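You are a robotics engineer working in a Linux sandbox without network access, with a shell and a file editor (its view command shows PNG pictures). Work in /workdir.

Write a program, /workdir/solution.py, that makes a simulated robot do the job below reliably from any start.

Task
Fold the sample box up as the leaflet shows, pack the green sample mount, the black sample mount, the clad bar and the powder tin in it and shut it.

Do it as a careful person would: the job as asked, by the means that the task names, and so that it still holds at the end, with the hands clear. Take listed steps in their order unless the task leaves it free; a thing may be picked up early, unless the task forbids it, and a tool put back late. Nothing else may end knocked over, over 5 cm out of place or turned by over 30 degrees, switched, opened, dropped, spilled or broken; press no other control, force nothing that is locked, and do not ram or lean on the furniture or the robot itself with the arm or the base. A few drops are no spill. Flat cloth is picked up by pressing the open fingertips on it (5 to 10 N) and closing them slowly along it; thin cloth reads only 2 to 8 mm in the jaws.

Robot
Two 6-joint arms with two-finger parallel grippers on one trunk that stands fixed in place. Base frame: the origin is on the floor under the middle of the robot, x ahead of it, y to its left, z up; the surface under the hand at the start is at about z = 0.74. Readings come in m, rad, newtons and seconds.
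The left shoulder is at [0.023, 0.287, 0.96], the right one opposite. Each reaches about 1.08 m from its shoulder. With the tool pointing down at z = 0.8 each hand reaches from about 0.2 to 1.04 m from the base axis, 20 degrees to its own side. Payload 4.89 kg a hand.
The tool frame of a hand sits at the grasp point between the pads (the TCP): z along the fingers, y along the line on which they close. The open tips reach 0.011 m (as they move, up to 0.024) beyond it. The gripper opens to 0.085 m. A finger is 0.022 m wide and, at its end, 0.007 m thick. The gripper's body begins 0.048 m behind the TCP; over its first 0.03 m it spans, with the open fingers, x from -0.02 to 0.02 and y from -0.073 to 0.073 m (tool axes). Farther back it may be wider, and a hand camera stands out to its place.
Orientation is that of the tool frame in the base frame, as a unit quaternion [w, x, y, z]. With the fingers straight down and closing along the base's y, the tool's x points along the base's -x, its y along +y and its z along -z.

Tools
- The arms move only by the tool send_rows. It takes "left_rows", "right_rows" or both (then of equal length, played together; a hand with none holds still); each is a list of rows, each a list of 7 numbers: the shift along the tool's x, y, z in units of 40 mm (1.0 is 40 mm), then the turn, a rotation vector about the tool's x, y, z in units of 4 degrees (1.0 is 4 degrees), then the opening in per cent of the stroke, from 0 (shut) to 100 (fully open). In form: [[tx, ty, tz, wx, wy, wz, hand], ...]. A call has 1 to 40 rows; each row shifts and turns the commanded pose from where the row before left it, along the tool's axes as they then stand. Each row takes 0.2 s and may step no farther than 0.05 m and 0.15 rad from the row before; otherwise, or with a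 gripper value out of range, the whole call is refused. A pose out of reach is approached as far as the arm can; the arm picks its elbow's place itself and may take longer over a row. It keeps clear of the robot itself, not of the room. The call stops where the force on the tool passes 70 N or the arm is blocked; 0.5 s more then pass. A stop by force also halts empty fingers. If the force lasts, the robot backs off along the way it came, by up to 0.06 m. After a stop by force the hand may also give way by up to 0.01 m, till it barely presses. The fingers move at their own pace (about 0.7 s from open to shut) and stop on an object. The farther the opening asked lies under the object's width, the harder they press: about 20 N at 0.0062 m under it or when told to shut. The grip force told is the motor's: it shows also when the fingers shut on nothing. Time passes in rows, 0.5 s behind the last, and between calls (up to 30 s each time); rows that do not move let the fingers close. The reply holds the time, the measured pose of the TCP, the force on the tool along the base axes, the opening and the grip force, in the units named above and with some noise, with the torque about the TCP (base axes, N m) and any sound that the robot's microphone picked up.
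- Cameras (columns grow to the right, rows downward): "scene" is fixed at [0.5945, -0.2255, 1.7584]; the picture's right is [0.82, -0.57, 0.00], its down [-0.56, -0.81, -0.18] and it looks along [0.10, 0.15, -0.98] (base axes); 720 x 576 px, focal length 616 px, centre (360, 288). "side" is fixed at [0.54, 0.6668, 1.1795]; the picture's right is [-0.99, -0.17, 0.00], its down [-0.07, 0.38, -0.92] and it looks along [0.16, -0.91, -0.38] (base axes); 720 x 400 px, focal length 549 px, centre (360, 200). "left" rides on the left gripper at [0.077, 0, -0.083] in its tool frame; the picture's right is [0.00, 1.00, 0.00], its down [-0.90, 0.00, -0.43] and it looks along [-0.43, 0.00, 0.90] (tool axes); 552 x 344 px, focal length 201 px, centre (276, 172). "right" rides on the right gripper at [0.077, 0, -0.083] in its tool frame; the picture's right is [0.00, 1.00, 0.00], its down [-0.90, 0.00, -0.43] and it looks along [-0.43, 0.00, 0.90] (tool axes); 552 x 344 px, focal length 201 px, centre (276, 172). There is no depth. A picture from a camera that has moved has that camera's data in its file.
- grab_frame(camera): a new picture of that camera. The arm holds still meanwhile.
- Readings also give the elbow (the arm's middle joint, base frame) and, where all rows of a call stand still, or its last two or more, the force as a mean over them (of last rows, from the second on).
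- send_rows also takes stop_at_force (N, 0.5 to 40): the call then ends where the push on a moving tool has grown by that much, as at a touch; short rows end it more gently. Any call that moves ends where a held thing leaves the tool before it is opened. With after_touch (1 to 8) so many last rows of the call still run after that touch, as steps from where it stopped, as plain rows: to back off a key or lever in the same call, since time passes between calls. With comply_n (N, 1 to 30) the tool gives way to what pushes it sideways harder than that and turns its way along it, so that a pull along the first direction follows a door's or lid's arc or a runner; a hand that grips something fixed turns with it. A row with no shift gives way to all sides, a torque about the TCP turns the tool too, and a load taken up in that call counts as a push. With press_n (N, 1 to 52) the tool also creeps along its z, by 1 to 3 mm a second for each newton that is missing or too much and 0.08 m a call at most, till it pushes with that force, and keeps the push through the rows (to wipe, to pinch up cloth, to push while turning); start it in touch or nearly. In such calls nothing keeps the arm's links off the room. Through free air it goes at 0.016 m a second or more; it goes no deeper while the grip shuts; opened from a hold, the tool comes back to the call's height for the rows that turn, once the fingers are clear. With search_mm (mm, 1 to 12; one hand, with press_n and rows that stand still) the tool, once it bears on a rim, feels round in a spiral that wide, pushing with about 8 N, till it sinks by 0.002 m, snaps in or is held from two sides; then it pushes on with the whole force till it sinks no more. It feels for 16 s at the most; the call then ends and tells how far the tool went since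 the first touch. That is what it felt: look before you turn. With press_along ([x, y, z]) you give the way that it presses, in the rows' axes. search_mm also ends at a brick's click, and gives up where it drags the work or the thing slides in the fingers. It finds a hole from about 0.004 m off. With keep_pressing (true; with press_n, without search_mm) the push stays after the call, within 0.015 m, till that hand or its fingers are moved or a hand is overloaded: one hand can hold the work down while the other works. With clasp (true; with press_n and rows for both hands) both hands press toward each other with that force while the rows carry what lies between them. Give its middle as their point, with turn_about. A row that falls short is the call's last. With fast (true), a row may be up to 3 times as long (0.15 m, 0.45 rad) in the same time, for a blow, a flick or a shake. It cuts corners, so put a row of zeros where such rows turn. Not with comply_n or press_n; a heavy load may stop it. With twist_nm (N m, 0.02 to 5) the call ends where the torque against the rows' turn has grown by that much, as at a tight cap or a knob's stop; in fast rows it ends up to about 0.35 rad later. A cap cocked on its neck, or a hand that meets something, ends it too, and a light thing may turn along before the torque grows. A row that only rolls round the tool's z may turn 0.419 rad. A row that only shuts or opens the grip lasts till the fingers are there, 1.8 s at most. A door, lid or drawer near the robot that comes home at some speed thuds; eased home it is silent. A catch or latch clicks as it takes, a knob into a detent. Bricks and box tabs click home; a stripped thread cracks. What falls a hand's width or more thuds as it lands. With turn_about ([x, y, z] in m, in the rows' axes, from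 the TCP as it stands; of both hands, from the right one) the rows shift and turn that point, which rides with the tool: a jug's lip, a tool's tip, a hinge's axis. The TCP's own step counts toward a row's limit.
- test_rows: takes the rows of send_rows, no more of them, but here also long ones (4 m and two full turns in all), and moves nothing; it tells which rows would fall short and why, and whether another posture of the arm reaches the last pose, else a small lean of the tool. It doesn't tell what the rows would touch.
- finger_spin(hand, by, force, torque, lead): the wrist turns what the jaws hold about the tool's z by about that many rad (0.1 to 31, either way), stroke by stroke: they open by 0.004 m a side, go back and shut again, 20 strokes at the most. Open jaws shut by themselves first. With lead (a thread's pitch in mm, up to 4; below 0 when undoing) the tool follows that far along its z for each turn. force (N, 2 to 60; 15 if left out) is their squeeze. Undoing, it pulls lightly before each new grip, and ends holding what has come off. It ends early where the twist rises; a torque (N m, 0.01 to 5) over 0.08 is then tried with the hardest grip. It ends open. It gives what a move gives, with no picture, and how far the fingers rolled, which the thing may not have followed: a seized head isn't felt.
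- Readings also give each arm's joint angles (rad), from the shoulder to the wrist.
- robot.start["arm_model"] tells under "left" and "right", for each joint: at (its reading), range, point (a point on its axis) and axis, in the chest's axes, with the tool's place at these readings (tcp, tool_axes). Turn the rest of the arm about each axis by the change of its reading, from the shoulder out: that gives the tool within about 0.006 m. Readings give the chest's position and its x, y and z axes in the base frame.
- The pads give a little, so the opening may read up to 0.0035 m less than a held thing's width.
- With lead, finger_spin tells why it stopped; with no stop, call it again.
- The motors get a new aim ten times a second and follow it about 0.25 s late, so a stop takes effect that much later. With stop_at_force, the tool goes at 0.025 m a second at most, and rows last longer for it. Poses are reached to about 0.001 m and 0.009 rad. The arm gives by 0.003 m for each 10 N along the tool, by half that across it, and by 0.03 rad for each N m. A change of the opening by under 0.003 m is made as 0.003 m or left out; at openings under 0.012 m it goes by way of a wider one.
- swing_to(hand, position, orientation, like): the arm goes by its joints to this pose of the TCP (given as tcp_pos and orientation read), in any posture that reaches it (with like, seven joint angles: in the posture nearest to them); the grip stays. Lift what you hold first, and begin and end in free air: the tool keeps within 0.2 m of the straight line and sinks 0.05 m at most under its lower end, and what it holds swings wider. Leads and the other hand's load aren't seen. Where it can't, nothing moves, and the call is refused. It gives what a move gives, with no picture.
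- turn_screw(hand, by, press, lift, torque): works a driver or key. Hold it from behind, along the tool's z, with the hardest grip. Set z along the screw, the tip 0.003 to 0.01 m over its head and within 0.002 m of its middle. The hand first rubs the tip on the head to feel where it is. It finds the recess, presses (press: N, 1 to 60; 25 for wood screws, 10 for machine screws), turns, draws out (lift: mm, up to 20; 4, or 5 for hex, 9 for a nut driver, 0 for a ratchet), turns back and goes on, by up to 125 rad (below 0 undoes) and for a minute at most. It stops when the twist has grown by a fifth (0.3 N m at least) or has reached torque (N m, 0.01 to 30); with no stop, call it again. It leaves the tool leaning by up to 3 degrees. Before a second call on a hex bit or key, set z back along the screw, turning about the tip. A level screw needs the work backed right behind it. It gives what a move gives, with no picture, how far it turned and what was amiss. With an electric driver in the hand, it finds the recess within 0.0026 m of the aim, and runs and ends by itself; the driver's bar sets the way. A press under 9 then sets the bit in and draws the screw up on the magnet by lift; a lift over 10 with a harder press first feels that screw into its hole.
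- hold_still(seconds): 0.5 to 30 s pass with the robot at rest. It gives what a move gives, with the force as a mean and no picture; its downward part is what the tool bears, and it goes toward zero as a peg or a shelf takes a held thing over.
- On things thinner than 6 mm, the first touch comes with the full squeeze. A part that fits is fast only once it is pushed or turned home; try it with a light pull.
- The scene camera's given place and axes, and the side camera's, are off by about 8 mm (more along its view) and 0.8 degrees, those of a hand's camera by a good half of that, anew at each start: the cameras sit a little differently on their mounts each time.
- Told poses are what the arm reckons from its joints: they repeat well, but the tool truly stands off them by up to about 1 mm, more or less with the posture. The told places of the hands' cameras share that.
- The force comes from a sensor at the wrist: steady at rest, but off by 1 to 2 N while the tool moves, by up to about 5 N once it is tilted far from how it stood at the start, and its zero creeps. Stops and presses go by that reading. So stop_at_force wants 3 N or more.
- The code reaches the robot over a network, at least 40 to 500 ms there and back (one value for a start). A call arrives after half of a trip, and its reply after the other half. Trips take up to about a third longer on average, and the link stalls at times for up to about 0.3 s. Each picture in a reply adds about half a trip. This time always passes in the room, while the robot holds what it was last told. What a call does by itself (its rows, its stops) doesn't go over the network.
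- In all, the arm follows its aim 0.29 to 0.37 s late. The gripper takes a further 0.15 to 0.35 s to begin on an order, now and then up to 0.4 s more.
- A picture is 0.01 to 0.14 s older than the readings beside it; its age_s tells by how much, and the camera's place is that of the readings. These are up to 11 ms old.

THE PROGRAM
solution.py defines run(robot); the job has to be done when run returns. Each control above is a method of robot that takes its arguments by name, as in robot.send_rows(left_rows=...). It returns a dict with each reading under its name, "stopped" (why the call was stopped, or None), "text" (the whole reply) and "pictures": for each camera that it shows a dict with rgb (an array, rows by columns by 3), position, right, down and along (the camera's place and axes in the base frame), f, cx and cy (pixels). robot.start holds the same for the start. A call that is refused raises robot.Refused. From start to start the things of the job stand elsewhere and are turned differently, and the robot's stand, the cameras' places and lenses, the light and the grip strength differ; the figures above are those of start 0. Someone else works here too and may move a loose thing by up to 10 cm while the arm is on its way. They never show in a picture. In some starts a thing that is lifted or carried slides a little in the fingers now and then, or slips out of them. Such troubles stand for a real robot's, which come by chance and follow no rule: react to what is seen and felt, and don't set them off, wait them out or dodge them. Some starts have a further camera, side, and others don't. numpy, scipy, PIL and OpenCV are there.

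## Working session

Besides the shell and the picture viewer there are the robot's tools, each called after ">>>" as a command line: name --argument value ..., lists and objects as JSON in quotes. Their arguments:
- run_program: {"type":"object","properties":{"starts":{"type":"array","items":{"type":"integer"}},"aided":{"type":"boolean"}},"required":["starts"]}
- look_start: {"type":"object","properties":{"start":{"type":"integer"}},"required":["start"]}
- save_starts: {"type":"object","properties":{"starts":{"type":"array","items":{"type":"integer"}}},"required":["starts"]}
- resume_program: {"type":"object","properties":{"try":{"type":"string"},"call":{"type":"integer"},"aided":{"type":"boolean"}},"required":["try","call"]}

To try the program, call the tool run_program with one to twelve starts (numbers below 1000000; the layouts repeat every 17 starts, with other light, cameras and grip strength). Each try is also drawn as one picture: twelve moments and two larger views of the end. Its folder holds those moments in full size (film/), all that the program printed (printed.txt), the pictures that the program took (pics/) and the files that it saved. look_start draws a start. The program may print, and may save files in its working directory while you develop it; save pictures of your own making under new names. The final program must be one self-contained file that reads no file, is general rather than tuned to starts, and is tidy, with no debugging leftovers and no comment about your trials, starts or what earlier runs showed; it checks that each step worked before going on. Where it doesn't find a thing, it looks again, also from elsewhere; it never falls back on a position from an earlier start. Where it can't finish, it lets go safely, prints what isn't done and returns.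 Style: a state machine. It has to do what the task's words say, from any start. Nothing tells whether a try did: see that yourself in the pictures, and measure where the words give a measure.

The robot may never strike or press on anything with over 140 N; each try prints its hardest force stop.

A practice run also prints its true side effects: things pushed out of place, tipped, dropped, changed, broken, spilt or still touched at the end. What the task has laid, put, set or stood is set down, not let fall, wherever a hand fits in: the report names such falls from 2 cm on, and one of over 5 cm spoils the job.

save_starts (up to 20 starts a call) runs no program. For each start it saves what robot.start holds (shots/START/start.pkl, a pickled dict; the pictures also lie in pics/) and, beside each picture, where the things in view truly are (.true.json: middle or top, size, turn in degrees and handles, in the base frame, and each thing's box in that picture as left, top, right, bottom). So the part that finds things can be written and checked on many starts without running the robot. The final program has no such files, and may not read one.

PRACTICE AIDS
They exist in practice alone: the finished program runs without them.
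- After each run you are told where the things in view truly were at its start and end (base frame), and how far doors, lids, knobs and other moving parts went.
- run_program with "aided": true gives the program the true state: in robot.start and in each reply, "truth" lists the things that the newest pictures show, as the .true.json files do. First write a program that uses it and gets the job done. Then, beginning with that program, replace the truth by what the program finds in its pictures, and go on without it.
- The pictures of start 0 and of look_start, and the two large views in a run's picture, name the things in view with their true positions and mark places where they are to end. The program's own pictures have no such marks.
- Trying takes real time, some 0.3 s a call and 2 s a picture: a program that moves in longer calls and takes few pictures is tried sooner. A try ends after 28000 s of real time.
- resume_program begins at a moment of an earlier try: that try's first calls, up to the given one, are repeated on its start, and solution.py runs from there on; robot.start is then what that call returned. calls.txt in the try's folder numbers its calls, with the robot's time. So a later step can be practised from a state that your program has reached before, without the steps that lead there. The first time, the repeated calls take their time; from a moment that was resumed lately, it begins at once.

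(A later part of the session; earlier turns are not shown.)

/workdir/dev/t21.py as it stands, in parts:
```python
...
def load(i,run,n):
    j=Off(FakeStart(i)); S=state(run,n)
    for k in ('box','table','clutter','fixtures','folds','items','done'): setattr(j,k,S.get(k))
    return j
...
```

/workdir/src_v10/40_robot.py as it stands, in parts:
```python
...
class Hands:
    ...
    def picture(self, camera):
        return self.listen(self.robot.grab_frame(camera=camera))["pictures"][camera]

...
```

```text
truly, at the start (base frame, m): sample box middle [0.579, -0.287, 0.742], turned -104.0 degrees; green sample mount middle [0.566, -0.004, 0.75], turned 153.0 degrees; sample box inside top [0.58, -0.288, 0.743], turned -104.0 degrees; black sample mount middle [0.468, -0.082, 0.75], turned -112.0 degrees; clad bar middle [0.634, -0.481, 0.749], turned -104.0 degrees; powder tin middle [0.769, -0.435, 0.755], turned -49.0 degrees; outer cone middle [0.63, 0.215, 0.876], turned -90.0 degrees; sample box left front ear middle [0.512, -0.156, 0.742], turned to -0.0 degrees (shut 90.0, open 0.0); sample box right front ear middle [0.457, -0.37, 0.741], turned to 0.0 degrees (shut 90.0, open 0.0); union nut middle [0.63, 0.215, 0.839], turned -90.0 degrees; sample box left side middle [0.606, -0.18, 0.742], turned to -0.0 degrees (shut 90.0, open 0.0); sample box right side middle [0.551, -0.395, 0.741], turned to 0.0 degrees (shut 90.0, open 0.0); scrap tray middle [0.71, 0.06, 0.752], turned -90.0 degrees; sample box left back ear middle [0.699, -0.204, 0.742], turned to 0.0 degrees (shut 90.0, open 0.0); sample box right back ear middle [0.643, -0.418, 0.742], turned to 0.0 degrees (shut 90.0, open 0.0); sample box front wall middle [0.485, -0.263, 0.742], turned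 to 0.0 degrees (shut 90.0, open 0.0)
truly, at the end (base frame, m): sample box middle [0.513, -0.181, 0.741], turned -85.0 degrees; green sample mount middle [0.485, -0.149, 0.753], turned 158.0 degrees; sample box inside top [0.515, -0.181, 0.743], turned -85.0 degrees; black sample mount middle [0.539, -0.144, 0.753], turned -107.0 degrees; clad bar middle [0.55, -0.209, 0.752], turned -85.0 degrees; powder tin middle [0.494, -0.215, 0.755], turned -44.0 degrees; sample box right front ear middle [0.447, -0.255, 0.761], turned to 89.5 degrees (shut 90.0, open 0.0); sample box wall top middle [0.44, -0.188, 0.78], turned to 90.9 degrees (shut 90.0, open 0.0); sample box front wall middle [0.437, -0.188, 0.761], turned to 89.2 degrees (shut 90.0, open 0.0); sample box inner wall middle [0.444, -0.188, 0.761], turned to 88.1 degrees (shut 90.0, open 0.0); sample box lid flap middle [0.45, -0.187, 0.759], turned to 97.6 degrees (shut 90.0, open 0.0); sample box right side middle [0.522, -0.272, 0.761], turned to 89.4 degrees (shut 90.0, open 0.0); sample box right lid wing middle [0.524, -0.268, 0.762], turned to 87.1 degrees (shut 90.0, open 0.0); sample box lid middle [0.518, -0.181, 0.777], turned to 91.9 degrees (shut 90.0, open 0.0); sample box left front ear middle [0.434, -0.121, 0.761], turned to 89.5 degrees (shut 90.0, open 0.0); burnt lens middle [0.6, 0.355, 0.748], turned -90.0 degrees
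truly, parts that move: sample box left front ear turns from 90 (shut) to 0 (open) degrees: -0 at the start, -44.1 to 155.7 on the way, 89.5 at the end; sample box right front ear turns from 90 (shut) to 0 (open) degrees: 0 at the start, -45.9 to 154.3 on the way, 89.5 at the end; sample box left side turns from 90 (shut) to 0 (open) degrees: -0 at the start, -0.2 to 150.3 on the way, 89.3 at the end; sample box right side turns from 90 (shut) to 0 (open) degrees: 0 at the start, -0.1 to 150.7 on the way, 89.4 at the end; sample box left back ear turns from 90 (shut) to 0 (open) degrees: 0 at the start, -44.1 to 155 on the way, 90.2 at the end; sample box right back ear turns from 90 (shut) to 0 (open) degrees: 0 at the start, -45.9 to 154.5 on the way, 90.1 at the end; sample box front wall turns from 90 (shut) to 0 (open) degrees: 0 at the start, 0 to 90.8 on the way, 89.2 at the end; sample box inner wall turns from 90 (shut) to 0 (open) degrees: 0 at the start, -0.6 to 108.9 on the way, 88.1 at the end
The box is folded, packed and shut.

start 233: the program ran to its end; ended at 1043 s after 447 calls; force stops 0; side effects: none; picture: runs/084_start233/film.png
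truly, at the start (base frame, m): sample box middle [0.562, -0.19, 0.741], turned -65.0 degrees; green sample mount middle [0.535, 0.058, 0.75], turned -35.0 degrees; sample box inside top [0.563, -0.189, 0.743], turned -65.0 degrees; black sample mount middle [0.605, 0.087, 0.75], turned -111.0 degrees; clad bar middle [0.659, -0.488, 0.749], turned -155.0 degrees; powder tin middle [0.581, -0.407, 0.752], turned 88.0 degrees; sample box right front ear middle [0.521, -0.332, 0.741], turned to 0.0 degrees (shut 90.0, open 0.0); outer cone middle [0.63, 0.265, 0.876], turned -90.0 degrees; sample box left back ear middle [0.601, -0.049, 0.741], turned to 0.0 degrees (shut 90.0, open 0.0); sample box left side middle [0.514, -0.089, 0.741], turned to 0.0 degrees (shut 90.0, open 0.0); sample box right side middle [0.609, -0.29, 0.741], turned to 0.0 degrees (shut 90.0, open 0.0); union nut middle [0.63, 0.265, 0.839], turned -90.0 degrees; sample box left lid wing middle [0.69, -0.017, 0.741], turned to 0.0 degrees (shut 90.0, open 0.0); sample box inner wall middle [0.434, -0.25, 0.741], turned to 0.0 degrees (shut 90.0, open 0.0); scrap tray middle [0.71, 0.11, 0.752], turned -90.0 degrees; sample box wall top middle [0.454, -0.241, 0.741], turned to -0.0 degrees (shut 90.0, open 0.0)
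truly, at the end (base frame, m): sample box middle [0.52, -0.15, 0.741], turned -82.0 degrees; green sample mount middle [0.489, -0.12, 0.753], turned -27.0 degrees; sample box inside top [0.521, -0.149, 0.743], turned -82.0 degrees; black sample mount middle [0.542, -0.113, 0.753], turned -102.0 degrees; clad bar middle [0.558, -0.18, 0.752], turned -82.0 degrees; powder tin middle [0.502, -0.184, 0.755], turned 93.0 degrees; sample box right front ear middle [0.457, -0.227, 0.761], turned to 89.5 degrees (shut 90.0, open 0.0); sample box wall top middle [0.447, -0.16, 0.78], turned to 89.6 degrees (shut 90.0, open 0.0); sample box front wall middle [0.444, -0.161, 0.761], turned to 89.2 degrees (shut 90.0, open 0.0); sample box inner wall middle [0.451, -0.16, 0.761], turned to 89.3 degrees (shut 90.0, open 0.0); sample box lid flap middle [0.457, -0.159, 0.76], turned to 99.2 degrees (shut 90.0, open 0.0); sample box right side middle [0.533, -0.24, 0.761], turned to 89.2 degrees (shut 90.0, open 0.0); sample box right lid wing middle [0.535, -0.236, 0.763], turned to 87.0 degrees (shut 90.0, open 0.0); outer cone middle [0.63, 0.265, 0.876], turned -90.0 degrees; union nut middle [0.63, 0.265, 0.839], turned -90.0 degrees; burnt lens middle [0.6, 0.405, 0.748], turned -90.0 degrees
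truly, parts that move: sample box right front ear turns from 90 (shut) to 0 (open) degrees: 0 at the start, -43.2 to 154.7 on the way, 89.5 at the end; sample box left back ear turns from 90 (shut) to 0 (open) degrees: 0 at the start, -45.7 to 154.4 on the way, 90 at the end; sample box left side turns from 90 (shut) to 0 (open) degrees: 0 at the start, -0.1 to 150.7 on the way, 89.2 at the end; sample box right side turns from 90 (shut) to 0 (open) degrees: 0 at the start, 0 to 150.1 on the way, 89.2 at the end; sample box left lid wing turns from 90 (shut) to 0 (open) degrees: 0 at the start, 0 to 123.3 on the way, 87 at the end; sample box inner wall turns from 90 (shut) to 0 (open) degrees: 0 at the start, -0.7 to 110 on the way, 89.3 at the end; sample box wall top turns from 90 (shut) to 0 (open) degrees: -0 at the start, -0.4 to 98.5 on the way, 89.6 at the end; sample box front wall turns from 90 (shut) to 0 (open) degrees: -0 at the start, -0 to 90.7 on the way, 89.2 at the end
The box is folded, packed and shut.

start 234: the program ran to its end; ended at 1077 s after 506 calls; force stops 0; side effects: none; picture: runs/084_start234/film.png
truly, at the start (base frame, m): sample box middle [0.713, -0.141, 0.741], turned -87.0 degrees; green sample mount middle [0.618, 0.032, 0.75], turned 40.0 degrees; sample box inside top [0.714, -0.14, 0.743], turned -87.0 degrees; black sample mount middle [0.835, 0.038, 0.75], turned -58.0 degrees; clad bar middle [0.58, -0.363, 0.749], turned 102.0 degrees; powder tin middle [0.741, -0.411, 0.752], turned 127.0 degrees; outer cone middle [0.73, 0.315, 0.876], turned -90.0 degrees; union nut middle [0.73, 0.315, 0.839], turned -90.0 degrees; sample box left side middle [0.708, -0.029, 0.741], turned to 0.0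 degrees (shut 90.0, open 0.0); scrap tray middle [0.81, 0.16, 0.752], turned -90.0 degrees; sample box left front ear middle [0.61, -0.034, 0.741], turned to 0.0 degrees (shut 90.0, open 0.0); sample box left back ear middle [0.803, -0.025, 0.741], turned to 0.0 degrees (shut 90.0, open 0.0); sample box front wall middle [0.617, -0.145, 0.741], turned to -0.0 degrees (shut 90.0, open 0.0); sample box wall top middle [0.594, -0.146, 0.741], turned to 0.0 degrees (shut 90.0, open 0.0); sample box left lid wing middle [0.898, -0.03, 0.741], turned to 0.0 degrees (shut 90.0, open 0.0); sample box inner wall middle [0.571, -0.147, 0.741], turned to 0.0 degrees (shut 90.0, open 0.0)
truly, at the end (base frame, m): sample box middle [0.589, -0.144, 0.741], turned -85.0 degrees; green sample mount middle [0.561, -0.113, 0.753], turned 44.0 degrees; sample box inside top [0.591, -0.144, 0.743], turned -85.0 degrees; black sample mount middle [0.616, -0.109, 0.753], turned -98.0 degrees; clad bar middle [0.624, -0.177, 0.752], turned 95.0 degrees; powder tin middle [0.568, -0.179, 0.755], turned 121.0 degrees; sample box right front ear middle [0.521, -0.217, 0.761], turned to 89.5 degrees (shut 90.0, open 0.0); sample box wall top middle [0.516, -0.15, 0.78], turned to 90.1 degrees (shut 90.0, open 0.0); sample box front wall middle [0.512, -0.15, 0.761], turned to 89.2 degrees (shut 90.0, open 0.0); sample box inner wall middle [0.52, -0.149, 0.761], turned to 88.9 degrees (shut 90.0, open 0.0); sample box lid flap middle [0.525, -0.149, 0.759], turned to 94.7 degrees (shut 90.0, open 0.0); sample box right side middle [0.596, -0.235, 0.761], turned to 89.3 degrees (shut 90.0, open 0.0); sample box right lid wing middle [0.599, -0.231, 0.762], turned to 87.1 degrees (shut 90.0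, open 0.0); sample box left front ear middle [0.51, -0.082, 0.761], turned to 89.5 degrees (shut 90.0, open 0.0); sample box lid middle [0.594, -0.143, 0.777], turned to 92.0 degrees (shut 90.0, open 0.0); outer cone middle [0.73, 0.315, 0.876], turned -90.0 degrees
truly, parts that move: sample box left side turns from 90 (shut) to 0 (open) degrees: 0 at the start, -0.1 to 148.7 on the way, 89.3 at the end; sample box left front ear turns from 90 (shut) to 0 (open) degrees: 0 at the start, -37.5 to 155 on the way, 89.5 at the end; sample box left back ear turns from 90 (shut) to 0 (open) degrees: 0 at the start, -37.5 to 155.8 on the way, 90.6 at the end; sample box front wall turns from 90 (shut) to 0 (open) degrees: -0 at the start, -0.1 to 90.7 on the way, 89.2 at the end; sample box wall top turns from 90 (shut) to 0 (open) degrees: 0 at the start, -0.5 to 98.3 on the way, 90.1 at the end; sample box left lid wing turns from 90 (shut) to 0 (open) degrees: 0 at the start, 0 to 123.6 on the way, 87.1 at the end; sample box inner wall turns from 90 (shut) to 0 (open) degrees: 0 at the start, -0.6 to 109.3 on the way, 88.9 at the end; sample box right front ear turns from 90 (shut) to 0 (open) degrees: 0 at the start, -40.3 to 154 on the way, 89.5 at the end
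park black sample mount: the black sample mount is not between the fingers
pack powder tin: the powder tin slipped out of the fingers
The box is folded, packed and shut.

start 235: the program ran to its end; ended at 1250 s after 487 calls; force stops 0; side effects: none; picture: runs/084_start235/film.png
truly, at the start (base frame, m): sample box middle [0.666, -0.234, 0.741], turned -119.0 degrees; green sample mount middle [0.661, 0.084, 0.75], turned 90.0 degrees; sample box inside top [0.667, -0.235, 0.743], turned -119.0 degrees; black sample mount middle [0.604, -0.013, 0.75], turned 51.0 degrees; clad bar middle [0.574, -0.554, 0.749], turned -12.0 degrees; powder tin middle [0.663, -0.428, 0.752], turned -103.0 degrees; outer cone middle [0.68, 0.265, 0.876], turned -90.0 degrees; sample box right back ear middle [0.695, -0.378, 0.741], turned to 0.0 degrees (shut 90.0, open 0.0); sample box left front ear middle [0.635, -0.09, 0.741], turned to 0.0 degrees (shut 90.0, open 0.0); union nut middle [0.68, 0.265, 0.839], turned -90.0 degrees; sample box right side middle [0.611, -0.331, 0.741], turned to 0.0 degrees (shut 90.0, open 0.0); scrap tray middle [0.76, 0.11, 0.752], turned -90.0 degrees; sample box right lid wing middle [0.782, -0.416, 0.741], turned to 0.0 degrees (shut 90.0, open 0.0); sample box left side middle [0.72, -0.137, 0.741], turned to 0.0 degrees (shut 90.0, open 0.0); sample box right front ear middle [0.527, -0.283, 0.741], turned to 0.0 degrees (shut 90.0, open 0.0); sample box inner wall middle [0.542, -0.165, 0.741], turned to 0.0 degrees (shut 90.0, open 0.0)
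truly, at the end (base frame, m): sample box middle [0.563, -0.142, 0.741], turned -87.0 degrees; green sample mount middle [0.536, -0.109, 0.753], turned 93.0 degrees; sample box inside top [0.565, -0.142, 0.743], turned -87.0 degrees; black sample mount middle [0.589, -0.107, 0.753], turned 57.0 degrees; clad bar middle [0.598, -0.173, 0.752], turned -87.0 degrees; powder tin middle [0.544, -0.175, 0.755], turned -99.0 degrees; sample box right front ear middle [0.494, -0.214, 0.761], turned to 89.5 degrees (shut 90.0, open 0.0); sample box wall top middle [0.49, -0.147, 0.781], turned to 88.9 degrees (shut 90.0, open 0.0); sample box front wall middle [0.487, -0.147, 0.761], turned to 89.2 degrees (shut 90.0, open 0.0); sample box inner wall middle [0.494, -0.146, 0.761], turned to 90.0 degrees (shut 90.0, open 0.0); sample box right side middle [0.569, -0.234, 0.761], turned to 89.4 degrees (shut 90.0, open 0.0); sample box lid flap middle [0.5, -0.146, 0.758], turned to 97.3 degrees (shut 90.0, open 0.0); sample box right lid wing middle [0.571, -0.23, 0.762], turned to 87.1 degrees (shut 90.0, open 0.0); outer cone middle [0.68, 0.265, 0.876], turned -90.0 degrees; sample box lid middle [0.568, -0.142, 0.777], turned to 92.2 degrees (shut 90.0, open 0.0); union nut middle [0.68, 0.265, 0.839], turned -90.0 degrees
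truly, parts that move: sample box right back ear turns from 90 (shut) to 0 (open) degrees: 0 at the start, -43.7 to 155.8 on the way, 90.8 at the end; sample box left front ear turns from 90 (shut) to 0 (open) degrees: 0 at the start, -29.3 to 153.5 on the way, 89.5 at the end; sample box right side turns from 90 (shut) to 0 (open) degrees: 0 at the start, -0.1 to 150.2 on the way, 89.4 at the end; sample box right lid wing turns from 90 (shut) to 0 (open) degrees: 0 at the start, 0 to 123.6 on the way, 87.1 at the end; sample box left side turns from 90 (shut) to 0 (open) degrees: 0 at the start, -0.1 to 146.8 on the way, 89.3 at the end; sample box right front ear turns from 90 (shut) to 0 (open) degrees: 0 at the start, -43.7 to 155.6 on the way, 89.5 at the end; sample box inner wall turns from 90 (shut) to 0 (open) degrees: 0 at the start, -0.7 to 108.5 on the way, 90 at the end; sample box wall top turns from 90 (shut) to 0 (open) degrees: 0 at the start, -0.6 to 98.4 on the way, 88.9 at the end
park black sample mount: the black sample mount is not between the fingers
The box is folded, packed and shut.

start 236: the program ran to its end; ended at 1145 s after 539 calls; force stops 0; side effects: none; picture: runs/084_start236/film.png
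truly, at the start (base frame, m): sample box middle [0.731, -0.257, 0.741], turned -82.0 degrees; green sample mount middle [0.647, -0.032, 0.75], turned 92.0 degrees; sample box inside top [0.733, -0.256, 0.743], turned -82.0 degrees; black sample mount middle [0.864, -0.048, 0.75], turned -61.0 degrees; clad bar middle [0.973, -0.405, 0.749], turned -41.0 degrees; powder tin middle [0.588, -0.436, 0.752], turned 143.0 degrees; outer cone middle [0.78, 0.265, 0.876], turned -90.0 degrees; union nut middle [0.78, 0.265, 0.839], turned -90.0 degrees; sample box left side middle [0.716, -0.146, 0.741], turned to 0.0 degrees (shut 90.0, open 0.0); sample box left front ear middle [0.62, -0.16, 0.741], turned to 0.0 degrees (shut 90.0, open 0.0); scrap tray middle [0.86, 0.11, 0.752], turned -90.0 degrees; sample box left back ear middle [0.811, -0.134, 0.741], turned to 0.0 degrees (shut 90.0, open 0.0); sample box right front ear middle [0.649, -0.38, 0.741], turned to 0.0 degrees (shut 90.0, open 0.0); sample box inner wall middle [0.591, -0.275, 0.741], turned to 0.0 degrees (shut 90.0, open 0.0); sample box wall top middle [0.613, -0.272, 0.741], turned to 0.0 degrees (shut 90.0, open 0.0); sample box front wall middle [0.636, -0.269, 0.741], turned to -0.0 degrees (shut 90.0, open 0.0)
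truly, at the end (base frame, m): sample box middle [0.638, -0.152, 0.741], turned -87.0 degrees; green sample mount middle [0.609, -0.119, 0.753], turned 95.0 degrees; sample box inside top [0.64, -0.152, 0.743], turned -87.0 degrees; black sample mount middle [0.663, -0.117, 0.753], turned -20.0 degrees; clad bar middle [0.669, -0.184, 0.752], turned -87.0 degrees; powder tin middle [0.616, -0.185, 0.755], turned 146.0 degrees; sample box right front ear middle [0.568, -0.223, 0.761], turned to 89.5 degrees (shut 90.0, open 0.0); sample box wall top middle [0.564, -0.155, 0.78], turned to 90.4 degrees (shut 90.0, open 0.0); sample box front wall middle [0.561, -0.155, 0.761], turned to 89.2 degrees (shut 90.0, open 0.0); sample box inner wall middle [0.568, -0.155, 0.761], turned to 88.5 degrees (shut 90.0, open 0.0); sample box lid flap middle [0.574, -0.155, 0.758], turned to 96.3 degrees (shut 90.0, open 0.0); sample box right side middle [0.642, -0.243, 0.761], turned to 89.3 degrees (shut 90.0, open 0.0); sample box right lid wing middle [0.645, -0.239, 0.762], turned to 87.1 degrees (shut 90.0, open 0.0); sample box left front ear middle [0.561, -0.088, 0.761], turned to 89.5 degrees (shut 90.0, open 0.0)
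truly, parts that move: sample box left side turns from 90 (shut) to 0 (open) degrees: 0 at the start, -0.2 to 148.1 on the way, 89.3 at the end; sample box left front ear turns from 90 (shut) to 0 (open) degrees: 0 at the start, -35.1 to 151.8 on the way, 89.5 at the end; sample box left back ear turns from 90 (shut) to 0 (open) degrees: 0 at the start, -35.1 to 157.5 on the way, 90.4 at the end; sample box right front ear turns from 90 (shut) to 0 (open) degrees: 0 at the start, -41.7 to 151.7 on the way, 89.5 at the end; sample box inner wall turns from 90 (shut) to 0 (open) degrees: 0 at the start, 0 to 108.7 on the way, 88.5 at the end; sample box wall top turns from 90 (shut) to 0 (open) degrees: 0 at the start, -0.3 to 98.3 on the way, 90.4 at the end; sample box front wall turns from 90 (shut) to 0 (open) degrees: -0 at the start, -0 to 90.7 on the way, 89.2 at the end; sample box right side turns from 90 (shut) to 0 (open) degrees: 0 at the start, -0.1 to 149.7 on the way, 89.3 at the end
pack black sample mount: the black sample mount slipped out of the fingers
The box is folded, packed and shut.

start 237: the program ran to its end; ended at 1107 s after 434 calls; force stops 0; side effects: none; picture: runs/084_start237/film.png
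truly, at the start (base frame, m): sample box middle [0.736, -0.145, 0.742], turned -63.0 degrees; green sample mount middle [0.562, 0.043, 0.75], turned -142.0 degrees; sample box inside top [0.737, -0.144, 0.743], turned -63.0 degrees; black sample mount middle [0.679, 0.062, 0.75], turned 71.0 degrees; clad bar middle [0.722, -0.374, 0.749], turned -3.0 degrees; powder tin middle [0.616, -0.359, 0.752], turned 1.0 degrees; outer cone middle [0.73, 0.315, 0.876], turned -90.0 degrees; union nut middle [0.73, 0.315, 0.839], turned -90.0 degrees; sample box left front ear middle [0.599, -0.09, 0.742], turned to -0.0 degrees (shut 90.0, open 0.0); sample box left side middle [0.686, -0.045, 0.742], turned to -0.0 degrees (shut 90.0, open 0.0); sample box inner wall middle [0.609, -0.208, 0.742], turned to 0.0 degrees (shut 90.0, open 0.0); sample box wall top middle [0.63, -0.198, 0.742], turned to 0.0 degrees (shut 90.0, open 0.0); sample box left back ear middle [0.771, -0.003, 0.742], turned to 0.0 degrees (shut 90.0, open 0.0); sample box front wall middle [0.65, -0.188, 0.742], turned to -0.0 degrees (shut 90.0, open 0.0); sample box right front ear middle [0.699, -0.288, 0.742], turned to -0.0 degrees (shut 90.0, open 0.0); scrap tray middle [0.81, 0.16, 0.752], turned -90.0 degrees
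truly, at the end (base frame, m): sample box middle [0.594, -0.146, 0.741], turned -84.0 degrees; green sample mount middle [0.565, -0.116, 0.753], turned -136.0 degrees; sample box inside top [0.595, -0.146, 0.743], turned -84.0 degrees; black sample mount middle [0.619, -0.111, 0.753], turned 78.0 degrees; clad bar middle [0.627, -0.178, 0.752], turned -84.0 degrees; powder tin middle [0.573, -0.181, 0.755], turned 7.0 degrees; sample box right front ear middle [0.528, -0.221, 0.761], turned to 89.5 degrees (shut 90.0, open 0.0); sample box wall top middle [0.521, -0.154, 0.78], turned to 89.5 degrees (shut 90.0, open 0.0); sample box front wall middle [0.517, -0.154, 0.761], turned to 89.2 degrees (shut 90.0, open 0.0); sample box inner wall middle [0.524, -0.153, 0.761], turned to 89.4 degrees (shut 90.0, open 0.0); sample box lid flap middle [0.53, -0.153, 0.76], turned to 97.6 degrees (shut 90.0, open 0.0); sample box right side middle [0.603, -0.237, 0.761], turned to 89.4 degrees (shut 90.0, open 0.0); sample box right lid wing middle [0.605, -0.233, 0.763], turned to 87.1 degrees (shut 90.0, open 0.0); sample box left front ear middle [0.514, -0.087, 0.761], turned to 89.5 degrees (shut 90.0, open 0.0); sample box lid middle [0.598, -0.146, 0.778], turned to 91.5 degrees (shut 90.0, open 0.0); outer cone middle [0.73, 0.315, 0.876], turned -90.0 degrees
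truly, parts that move: sample box left front ear turns from 90 (shut) to 0 (open) degrees: -0 at the start, -40.8 to 152.1 on the way, 89.5 at the end; sample box left side turns from 90 (shut) to 0 (open) degrees: -0 at the start, -0.1 to 149.4 on the way, 89.3 at the end; sample box inner wall turns from 90 (shut) to 0 (open) degrees: 0 at the start, -0.4 to 109.1 on the way, 89.4 at the end; sample box wall top turns from 90 (shut) to 0 (open) degrees: 0 at the start, -0.5 to 98.3 on the way, 89.5 at the end; sample box left back ear turns from 90 (shut) to 0 (open) degrees: 0 at the start, -40.7 to 152 on the way, 90 at the end; sample box front wall turns from 90 (shut) to 0 (open) degrees: -0 at the start, -0 to 90.7 on the way, 89.2 at the end; sample box right front ear turns from 90 (shut) to 0 (open) degrees: -0 at the start, -41.9 to 153.5 on the way, 89.5 at the end; sample box back wall turns from 90 (shut) to 0 (open) degrees: -0.1 at the start, -0.3 to 90.6 on the way, 90.6 at the end
The box is folded, packed and shut.

start 238: the program ran to its end; ended at 1000 s after 434 calls; force stops 0; side effects: none; picture: runs/084_start238/film.png
truly, at the start (base frame, m): sample box middle [0.695, -0.121, 0.741], turned -82.0 degrees; green sample mount middle [0.625, 0.067, 0.75], turned -18.0 degrees; sample box inside top [0.697, -0.121, 0.743], turned -82.0 degrees; black sample mount middle [0.673, 0.138, 0.75], turned 79.0 degrees; clad bar middle [0.644, -0.393, 0.749], turned -89.0 degrees; powder tin middle [0.897, -0.357, 0.752], turned -131.0 degrees; sample box right front ear middle [0.613, -0.244, 0.741], turned to 0.0 degrees (shut 90.0, open 0.0); sample box inner wall middle [0.554, -0.14, 0.741], turned to 0.0 degrees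 (shut 90.0, open 0.0); sample box wall top middle [0.577, -0.137, 0.741], turned to 0.0 degrees (shut 90.0, open 0.0); sample box left front ear middle [0.584, -0.024, 0.741], turned to 0.0 degrees (shut 90.0, open 0.0); sample box front wall middle [0.599, -0.134, 0.741], turned to -0.0 degrees (shut 90.0, open 0.0); sample box right side middle [0.71, -0.231, 0.741], turned to 0.0 degrees (shut 90.0, open 0.0); outer cone middle [0.73, 0.315, 0.876], turned -90.0 degrees; sample box left side middle [0.68, -0.011, 0.741], turned to 0.0 degrees (shut 90.0, open 0.0); union nut middle [0.73, 0.315, 0.839], turned -90.0 degrees; sample box left back ear middle [0.775, 0.001, 0.741], turned to 0.0 degrees (shut 90.0, open 0.0)
truly, at the end (base frame, m): sample box middle [0.599, -0.14, 0.741], turned -86.0 degrees; green sample mount middle [0.571, -0.107, 0.753], turned -13.0 degrees; sample box inside top [0.601, -0.14, 0.743], turned -86.0 degrees; black sample mount middle [0.625, -0.104, 0.753], turned 83.0 degrees; clad bar middle [0.635, -0.172, 0.752], turned -86.0 degrees; powder tin middle [0.578, -0.176, 0.755], turned -127.0 degrees; sample box right front ear middle [0.531, -0.213, 0.761], turned to 89.5 degrees (shut 90.0, open 0.0); sample box wall top middle [0.526, -0.146, 0.78], turned to 89.5 degrees (shut 90.0, open 0.0); sample box front wall middle [0.523, -0.146, 0.761], turned to 89.2 degrees (shut 90.0, open 0.0); sample box inner wall middle [0.53, -0.145, 0.761], turned to 89.4 degrees (shut 90.0, open 0.0); sample box lid flap middle [0.536, -0.145, 0.76], turned to 97.9 degrees (shut 90.0, open 0.0); sample box right side middle [0.607, -0.231, 0.761], turned to 89.2 degrees (shut 90.0, open 0.0); sample box right lid wing middle [0.609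, -0.227, 0.763], turned to 87.1 degrees (shut 90.0, open 0.0); sample box left front ear middle [0.521, -0.078, 0.761], turned to 89.5 degrees (shut 90.0, open 0.0); outer cone middle [0.73, 0.315, 0.876], turned -90.0 degrees; sample box lid middle [0.604, -0.139, 0.778], turned to 91.6 degrees (shut 90.0, open 0.0)
truly, parts that move: sample box right front ear turns from 90 (shut) to 0 (open) degrees: 0 at the start, -41.7 to 155 on the way, 89.5 at the end; sample box inner wall turns from 90 (shut) to 0 (open) degrees: 0 at the start, -0.7 to 109 on the way, 89.4 at the end; sample box wall top turns from 90 (shut) to 0 (open) degrees: 0 at the start, -0.6 to 98.3 on the way, 89.5 at the end; sample box left front ear turns from 90 (shut) to 0 (open) degrees: 0 at the start, -32.2 to 153.4 on the way, 89.5 at the end; sample box front wall turns from 90 (shut) to 0 (open) degrees: -0 at the start, -0 to 90.7 on the way, 89.2 at the end; sample box right side turns from 90 (shut) to 0 (open) degrees: 0 at the start, -0.1 to 149.7 on the way, 89.2 at the end; sample box left side turns from 90 (shut) to 0 (open) degrees: 0 at the start, -0.1 to 147.4 on the way, 89.2 at the end; sample box left back ear turns from 90 (shut) to 0 (open) degrees: 0 at the start, -32.1 to 153.3 on the way, 90 at the end
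The box is folded, packed and shut.

start 239: the program ran to its end; ended at 1188 s after 463 calls; force stops 0; side effects: none; picture: runs/084_start239/film.png
truly, at the start (base frame, m): sample box middle [0.729, -0.149, 0.741], turned -88.0 degrees; green sample mount middle [0.554, 0.078, 0.75], turned -97.0 degrees; sample box inside top [0.731, -0.149, 0.743], turned -88.0 degrees; black sample mount middle [0.697, 0.046, 0.75], turned -138.0 degrees; clad bar middle [0.612, -0.364, 0.749], turned -38.0 degrees; powder tin middle [0.926, -0.353, 0.752], turned -149.0 degrees; outer cone middle [0.73, 0.315, 0.876], turned -90.0 degrees; union nut middle [0.73, 0.315, 0.839], turned -90.0 degrees; sample box right front ear middle [0.636, -0.264, 0.741], turned to 0.0 degrees (shut 90.0, open 0.0); scrap tray middle [0.81, 0.16, 0.752], turned -90.0 degrees; sample box left front ear middle [0.628, -0.042, 0.741], turned to 0.0 degrees (shut 90.0, open 0.0); sample box left side middle [0.725, -0.038, 0.741], turned to 0.0 degrees (shut 90.0, open 0.0); sample box inner wall middle [0.588, -0.154, 0.741], turned to 0.0 degrees (shut 90.0, open 0.0); sample box right side middle [0.733, -0.261, 0.741], turned to 0.0 degrees (shut 90.0, open 0.0); sample box wall top middle [0.61, -0.154, 0.741], turned to 0.0 degrees (shut 90.0, open 0.0); sample box front wall middle [0.633, -0.153, 0.741], turned to -0.0 degrees (shut 90.0, open 0.0)
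truly, at the end (base frame, m): sample box middle [0.591, -0.142, 0.741], turned -85.0 degrees; green sample mount middle [0.562, -0.11, 0.753], turned -91.0 degrees; sample box inside top [0.593, -0.142, 0.743], turned -85.0 degrees; black sample mount middle [0.616, -0.106, 0.753], turned -133.0 degrees; clad bar middle [0.626, -0.171, 0.752], turned -84.0 degrees; powder tin middle [0.571, -0.176, 0.755], turned -144.0 degrees; sample box right front ear middle [0.525, -0.216, 0.761], turned to 89.5 degrees (shut 90.0, open 0.0); sample box wall top middle [0.518, -0.149, 0.781], turned to 88.5 degrees (shut 90.0, open 0.0); sample box front wall middle [0.515, -0.149, 0.761], turned to 89.2 degrees (shut 90.0, open 0.0); sample box inner wall middle [0.522, -0.148, 0.761], turned to 90.5 degrees (shut 90.0, open 0.0); sample box lid flap middle [0.529, -0.148, 0.758], turned to 101.2 degrees (shut 90.0, open 0.0); sample box right side middle [0.6, -0.233, 0.761], turned to 89.4 degrees (shut 90.0, open 0.0); sample box right lid wing middle [0.602, -0.229, 0.762], turned to 87.1 degrees (shut 90.0, open 0.0); sample box left front ear middle [0.512, -0.082, 0.761], turned to 89.5 degrees (shut 90.0, open 0.0); sample box lid middle [0.596, -0.141, 0.777], turned to 92.2 degrees (shut 90.0, open 0.0); outer cone middle [0.73, 0.315, 0.876], turned -90.0 degrees
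truly, parts that move: sample box right front ear turns from 90 (shut) to 0 (open) degrees: 0 at the start, -41.9 to 154.4 on the way, 89.5 at the end; sample box left front ear turns from 90 (shut) to 0 (open) degrees: 0 at the start, -33.9 to 156.4 on the way, 89.5 at the end; sample box left side turns from 90 (shut) to 0 (open) degrees: 0 at the start, -0.1 to 147.8 on the way, 89.3 at the end; sample box inner wall turns from 90 (shut) to 0 (open) degrees: 0 at the start, 0 to 110.2 on the way, 90.5 at the end; sample box right side turns from 90 (shut) to 0 (open) degrees: 0 at the start, -0.1 to 149.7 on the way, 89.4 at the end; sample box wall top turns from 90 (shut) to 0 (open) degrees: 0 at the start, -0.2 to 98.5 on the way, 88.5 at the end; sample box front wall turns from 90 (shut) to 0 (open) degrees: -0 at the start, -0.1 to 90.7 on the way, 89.2 at the end; sample box back wall turns from 90 (shut) to 0 (open) degrees: -0 at the start, -0.3 to 90.6 on the way, 90.6 at the end
The box is folded, packed and shut.

start 240: the program ran to its end; ended at 1218 s after 512 calls; force stops 0; side effects: none; picture: runs/084_start240/film.png
truly, at the start (base frame, m): sample box middle [0.758, -0.214, 0.741], turned -112.0 degrees; green sample mount middle [0.767, 0.147, 0.75], turned 20.0 degrees; sample box inside top [0.759, -0.214, 0.743], turned -112.0 degrees; black sample mount middle [0.692, -0.015, 0.75], turned -55.0 degrees; clad bar middle [0.674, -0.387, 0.749], turned -23.0 degrees; powder tin middle [0.852, -0.468, 0.752], turned -11.0 degrees; outer cone middle [0.78, 0.265, 0.876], turned -90.0 degrees; union nut middle [0.78, 0.265, 0.839], turned -90.0 degrees; sample box left front ear middle [0.71, -0.074, 0.741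], turned to 0.0 degrees (shut 90.0, open 0.0); sample box right front ear middle [0.625, -0.279, 0.741], turned to 0.0 degrees (shut 90.0, open 0.0); scrap tray middle [0.86, 0.11, 0.752], turned -90.0 degrees; sample box inner wall middle [0.627, -0.16, 0.741], turned to 0.0 degrees (shut 90.0, open 0.0); sample box wall top middle [0.647, -0.168, 0.741], turned to 0.0 degrees (shut 90.0, open 0.0); sample box left side middle [0.8, -0.111, 0.741], turned to 0.0 degrees (shut 90.0, open 0.0); sample box front wall middle [0.669, -0.177, 0.741], turned to -0.0 degrees (shut 90.0, open 0.0); sample box right side middle [0.715, -0.316, 0.741], turned to 0.0 degrees (shut 90.0, open 0.0)
truly, at the end (base frame, m): sample box middle [0.642, -0.15, 0.741], turned -86.0 degrees; green sample mount middle [0.615, -0.119, 0.753], turned -5.0 degrees; sample box inside top [0.644, -0.15, 0.743], turned -86.0 degrees; black sample mount middle [0.667, -0.113, 0.753], turned -51.0 degrees; clad bar middle [0.676, -0.181, 0.752], turned -86.0 degrees; powder tin middle [0.624, -0.183, 0.755], turned -7.0 degrees; sample box right front ear middle [0.574, -0.223, 0.761], turned to 89.5 degrees (shut 90.0, open 0.0); sample box wall top middle [0.569, -0.155, 0.78], turned to 90.3 degrees (shut 90.0, open 0.0); sample box front wall middle [0.566, -0.156, 0.761], turned to 89.2 degrees (shut 90.0, open 0.0); sample box inner wall middle [0.573, -0.155, 0.761], turned to 88.7 degrees (shut 90.0, open 0.0); sample box lid flap middle [0.579, -0.155, 0.759], turned to 100.3 degrees (shut 90.0, open 0.0); sample box right side middle [0.649, -0.242, 0.761], turned to 89.3 degrees (shut 90.0, open 0.0); sample box right lid wing middle [0.651, -0.237, 0.762], turned to 87.1 degrees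 (shut 90.0, open 0.0); sample box left front ear middle [0.564, -0.088, 0.761], turned to 89.5 degrees (shut 90.0, open 0.0)
truly, parts that move: sample box left front ear turns from 90 (shut) to 0 (open) degrees: 0 at the start, -39.6 to 153.7 on the way, 89.5 at the end; sample box right front ear turns from 90 (shut) to 0 (open) degrees: 0 at the start, -42.2 to 153.4 on the way, 89.5 at the end; sample box inner wall turns from 90 (shut) to 0 (open) degrees: 0 at the start, -0.6 to 108.8 on the way, 88.7 at the end; sample box wall top turns from 90 (shut) to 0 (open) degrees: 0 at the start, -0.4 to 98.3 on the way, 90.3 at the end; sample box left side turns from 90 (shut) to 0 (open) degrees: 0 at the start, -0.1 to 149.1 on the way, 89.4 at the end; sample box front wall turns from 90 (shut) to 0 (open) degrees: -0 at the start, -0 to 90.7 on the way, 89.2 at the end; sample box right side turns from 90 (shut) to 0 (open) degrees: 0 at the start, -0.1 to 149.8 on the way, 89.3 at the end; sample box back wall turns from 90 (shut) to 0 (open) degrees: -0 at the start, -0.3 to 90.6 on the way, 90.6 at the end
The box is folded, packed and shut.
```

```bash
cd /workdir; cat dev/montage66.py; ls runs/084_start229/film | head -20
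```

```text
import glob, os, json
import numpy as np
from PIL import Image, ImageDraw
runs = sorted(glob.glob('runs/066_start*'))
W=200
out = Image.new('RGB',(6*W*1+0, 4*W),(0,0,0))
out = Image.new('RGB',(6*240, 4*240),(0,0,0))
import cv2
for k,r in enumerate(runs):
    p = sorted(glob.glob(r+'/pics/*_scene.png'))
    last = Image.open(p[-1]).convert('RGB')
    pre = Image.open(p[-2]).convert('RGB')
    pre3 = Image.open(p[-3]).convert('RGB')
    a = np.asarray(last).astype(float); b=np.asarray(Image.open(p[0]).convert('RGB')).astype(float)
    # locate box: project around base (0.63,-0.15) - use the json
    j = json.load(open(p[-1].replace('.png','.json')))
    pos=np.array(j['position']); R=np.array([j['right'],j['down'],j['along']])
    hsv = cv2.cvtColor(np.asarray(last), cv2.COLOR_RGB2HSV)
    d = np.abs(a-np.asarray(pre3).astype(float)).sum(2)
    q=R@(np.array([0.66,-0.14,0.77])-pos)
    u=j['cx']+j['f']*q[0]/q[2]; v=j['cy']+j['f']*q[1]/q[2]
    box=(int(u-130),int(v-130),int(u+130),int(v+130))
    col=k%6; row=(k//6)*2
    for i,im in enumerate((pre3,last)):
        c=im.crop(box).resize((240,240),Image.LANCZOS)
        ImageDraw.Draw(c).text((3,3),r.split('start')[1],fill=(255,255,0))
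        out.paste(c,(col*240,(row+i)*240))
out.save('dev/o.png')
00_0s.png
01_65s.png
02_138s.png
03_207s.png
04_337s.png
05_455s.png
06_535s.png
07_648s.png
08_790s.png
09_898s.png
10_915s.png
11_996s.png
```

```bash
cd /workdir; sed -i "s#runs = sorted(glob.glob('runs/066_start\*'))#import sys; runs = sorted(glob.glob('runs/%s_start*' % sys.argv[1]))#" dev/montage66.py; python3 dev/montage66.py 084
```

```text
(no output)
```

View /workdir/dev/o.png

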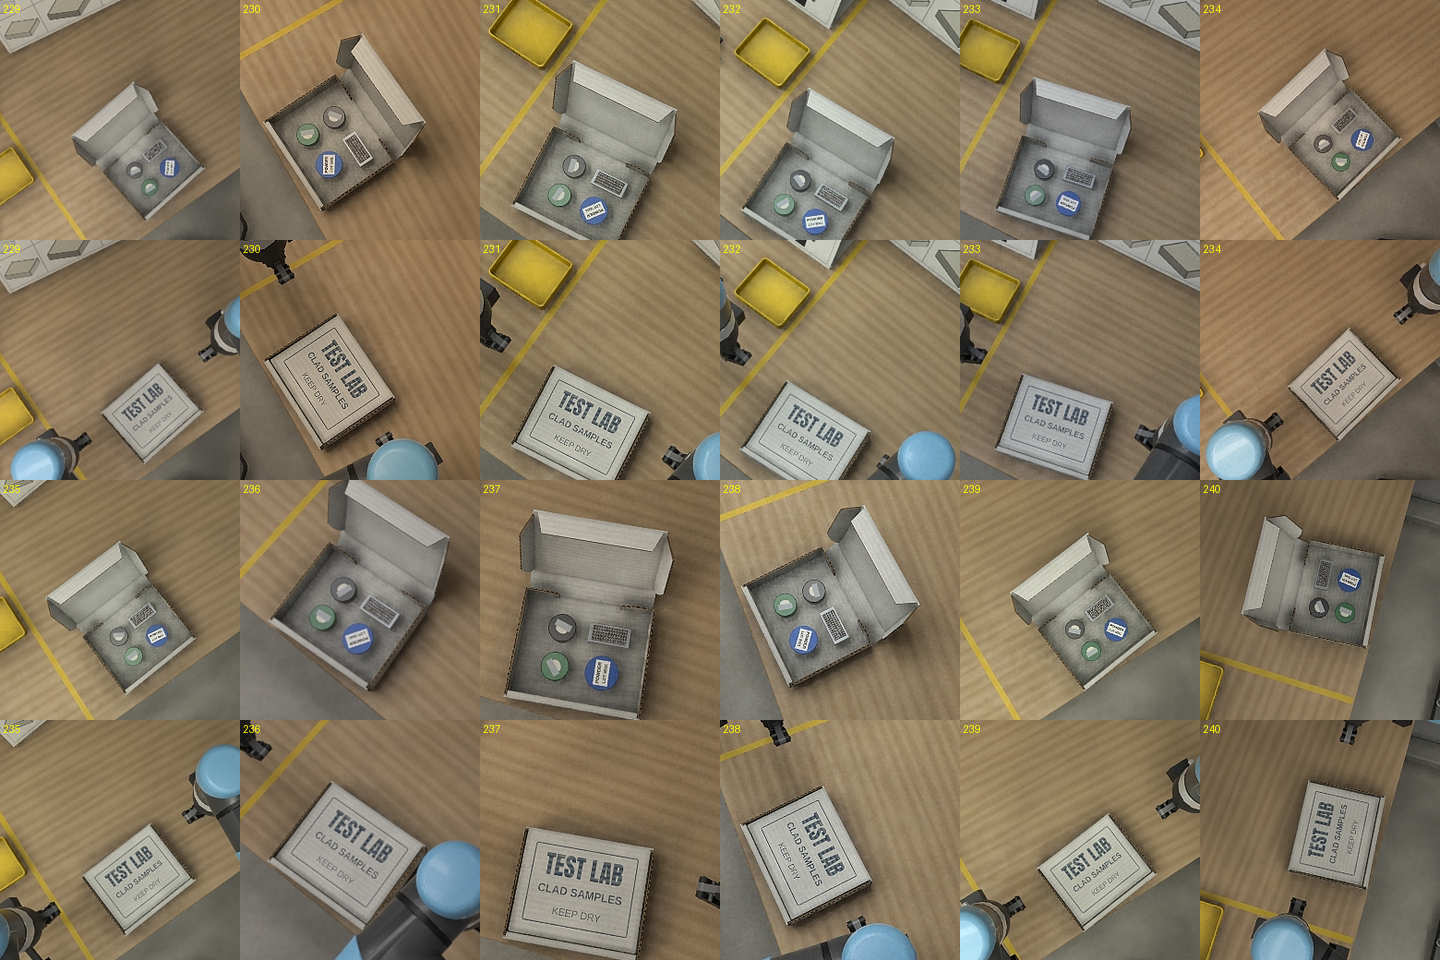

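```bash
cd /workdir; for s in 230 234 235; do echo "== $s"; sed -n 1,40p runs/084_start$s/calls.txt | tr '\n' ';' | sed 's/send_rows/m/g; s/grab_frame/PIC/g; s/ s / /g'; echo; ls runs/084_start$s/pics/*.png | head -24 | xargs -n1 basename | tr '\n' ' '; echo; done
```

```text
== 230
1 3.7 m;2 4.0 PIC;3 8.5 m;4 8.8 PIC;5 13.2 m;6 13.4 PIC;7 17.4 m;8 23.8 m;9 24.0 PIC;10 28.4 m;11 28.6 PIC;12 33.8 m;13 35.1 PIC;14 43.4 m;15 43.7 PIC;16 50.3 m;17 50.5 PIC;18 52.1 m;19 54.5 m;20 56.8 m;21 59.2 m;22 62.2 m;23 63.3 m;24 68.3 m;25 69.5 m;26 69.8 PIC;27 75.5 m;28 76.7 m;29 76.9 PIC;30 77.4 PIC;31 77.8 PIC;32 83.3 m;33 83.6 PIC;34 90.2 m;35 91.4 m;36 91.7 PIC;37 93.4 m;38 95.8 m;39 98.1 m;40 100.9 m;
000_left.png 000_right.png 000_scene.png 000_side.png 002_scene.png 004_right.png 007_right.png 011_left.png 013_left.png 016_scene.png 019_scene.png 022_left.png 034_scene.png 038_left.png 039_right.png 040_scene.png 043_scene.png 047_left.png 062_left.png 063_right.png 064_scene.png 074_scene.png 075_left.png 076_right.png 
== 234
1 3.8 m;2 3.9 PIC;3 8.6 m;4 8.7 PIC;5 12.7 m;6 13.1 PIC;7 17.1 m;8 21.6 m;9 21.9 PIC;10 25.9 m;11 26.0 PIC;12 30.8 m;13 31.9 PIC;14 38.4 m;15 38.5 PIC;16 44.0 m;17 44.1 PIC;18 45.4 m;19 47.5 m;20 49.7 m;21 51.4 m;22 53.5 m;23 55.6 m;24 57.5 m;25 58.9 m;26 63.0 m;27 63.1 PIC;28 69.7 m;29 69.8 PIC;30 71.0 m;31 73.2 m;32 75.5 m;33 77.4 m;34 80.2 m;35 81.1 m;36 86.2 m;37 86.4 PIC;38 91.7 m;39 91.8 PIC;40 92.0 PIC;
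000_left.png 000_right.png 000_scene.png 000_side.png 002_scene.png 004_right.png 007_right.png 011_left.png 013_left.png 016_scene.png 019_scene.png 022_left.png 035_scene.png 038_left.png 049_scene.png 052_left.png 053_right.png 054_scene.png 058_left.png 059_right.png 060_scene.png 070_scene.png 071_left.png 072_right.png 
== 235
1 4.2 m;2 4.7 PIC;3 9.4 m;4 9.9 PIC;5 14.5 m;6 15.0 PIC;7 19.1 m;8 25.9 m;9 26.4 PIC;10 31.0 m;11 31.6 PIC;12 37.0 m;13 38.6 PIC;14 46.5 m;15 47.0 PIC;16 53.0 m;17 53.6 PIC;18 55.4 m;19 58.0 m;20 60.5 m;21 62.8 m;22 66.0 m;23 67.3 m;24 72.3 m;25 72.8 PIC;26 78.8 m;27 80.2 m;28 80.7 PIC;29 81.6 PIC;30 82.3 PIC;31 85.1 m;32 90.0 m;33 90.5 PIC;34 91.3 PIC;35 92.1 PIC;36 94.1 m;37 96.5 m;38 98.4 m;39 100.4 m;40 108.2 m;
000_left.png 000_right.png 000_scene.png 000_side.png 002_scene.png 004_right.png 007_right.png 012_left.png 015_left.png 018_scene.png 021_scene.png 024_left.png 035_scene.png 039_left.png 040_right.png 041_scene.png 045_left.png 046_right.png 047_scene.png 058_scene.png 059_left.png 060_right.png 061_scene.png 065_left.png 
```

```bash
cd /workdir; python3 - <<'E'
import cv2,numpy as np,json
rows=[]
for s,fs,p0 in ((230,('019_scene','022_left','034_scene'),(0.72,0.017)),(234,('019_scene','022_left','035_scene'),(0.835,0.038)),(235,('021_scene','024_left','035_scene'),(0.604,-0.013))):
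    r=[]
    for f in fs:
        im=cv2.imread(f'runs/084_start{s}/pics/{f}.png'); j=json.load(open(f'runs/084_start{s}/pics/{f}.json'))
        if 'scene' in f:
            q=np.array([j['right'],j['down'],j['along']])@(np.array([*p0,0.75])-j['position']); u=int(j['cx']+j['f']*q[0]/q[2]); v=int(j['cy']+j['f']*q[1]/q[2])
            im=cv2.copyMakeBorder(im,100,100,100,100,cv2.BORDER_CONSTANT)[v:v+200,u:u+200]; im=cv2.resize(im,(344,344),interpolation=cv2.INTER_CUBIC)
        r.append(im)
    rows.append(np.hstack(r))
cv2.imwrite('dev/o.png',np.vstack(rows))
E
```

```text
(no output)
```

View /workdir/dev/o.png

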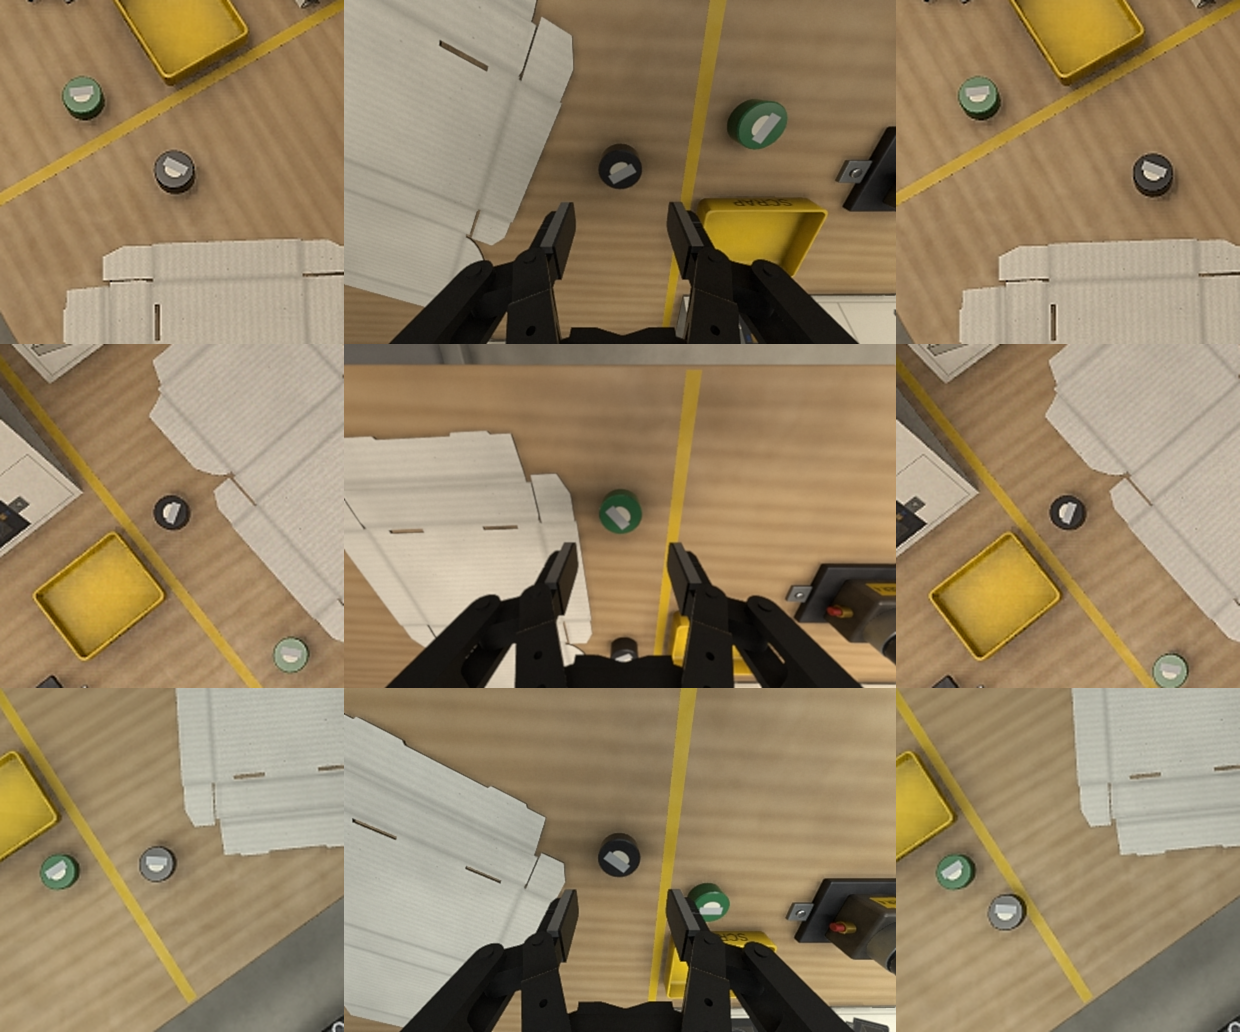

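```bash
cd /workdir; python3 - <<'E'
import cv2,numpy as np,json
rows=[]
for s,fs,p0 in ((234,('035_scene','038_left','049_scene'),(0.835,0.038)),):
    r=[]
    for f in fs:
        im=cv2.imread(f'runs/084_start{s}/pics/{f}.png'); j=json.load(open(f'runs/084_start{s}/pics/{f}.json'))
        if 'scene' in f:
            q=np.array([j['right'],j['down'],j['along']])@(np.array([*p0,0.75])-j['position']); u=int(j['cx']+j['f']*q[0]/q[2]); v=int(j['cy']+j['f']*q[1]/q[2])
            im=cv2.copyMakeBorder(im,100,100,100,100,cv2.BORDER_CONSTANT)[v:v+200,u:u+200]; im=cv2.resize(im,(344,344),interpolation=cv2.INTER_CUBIC)
        r.append(im)
    rows.append(np.hstack(r))
cv2.imwrite('dev/o.png',np.vstack(rows))
E
```

```text
(no output)
```

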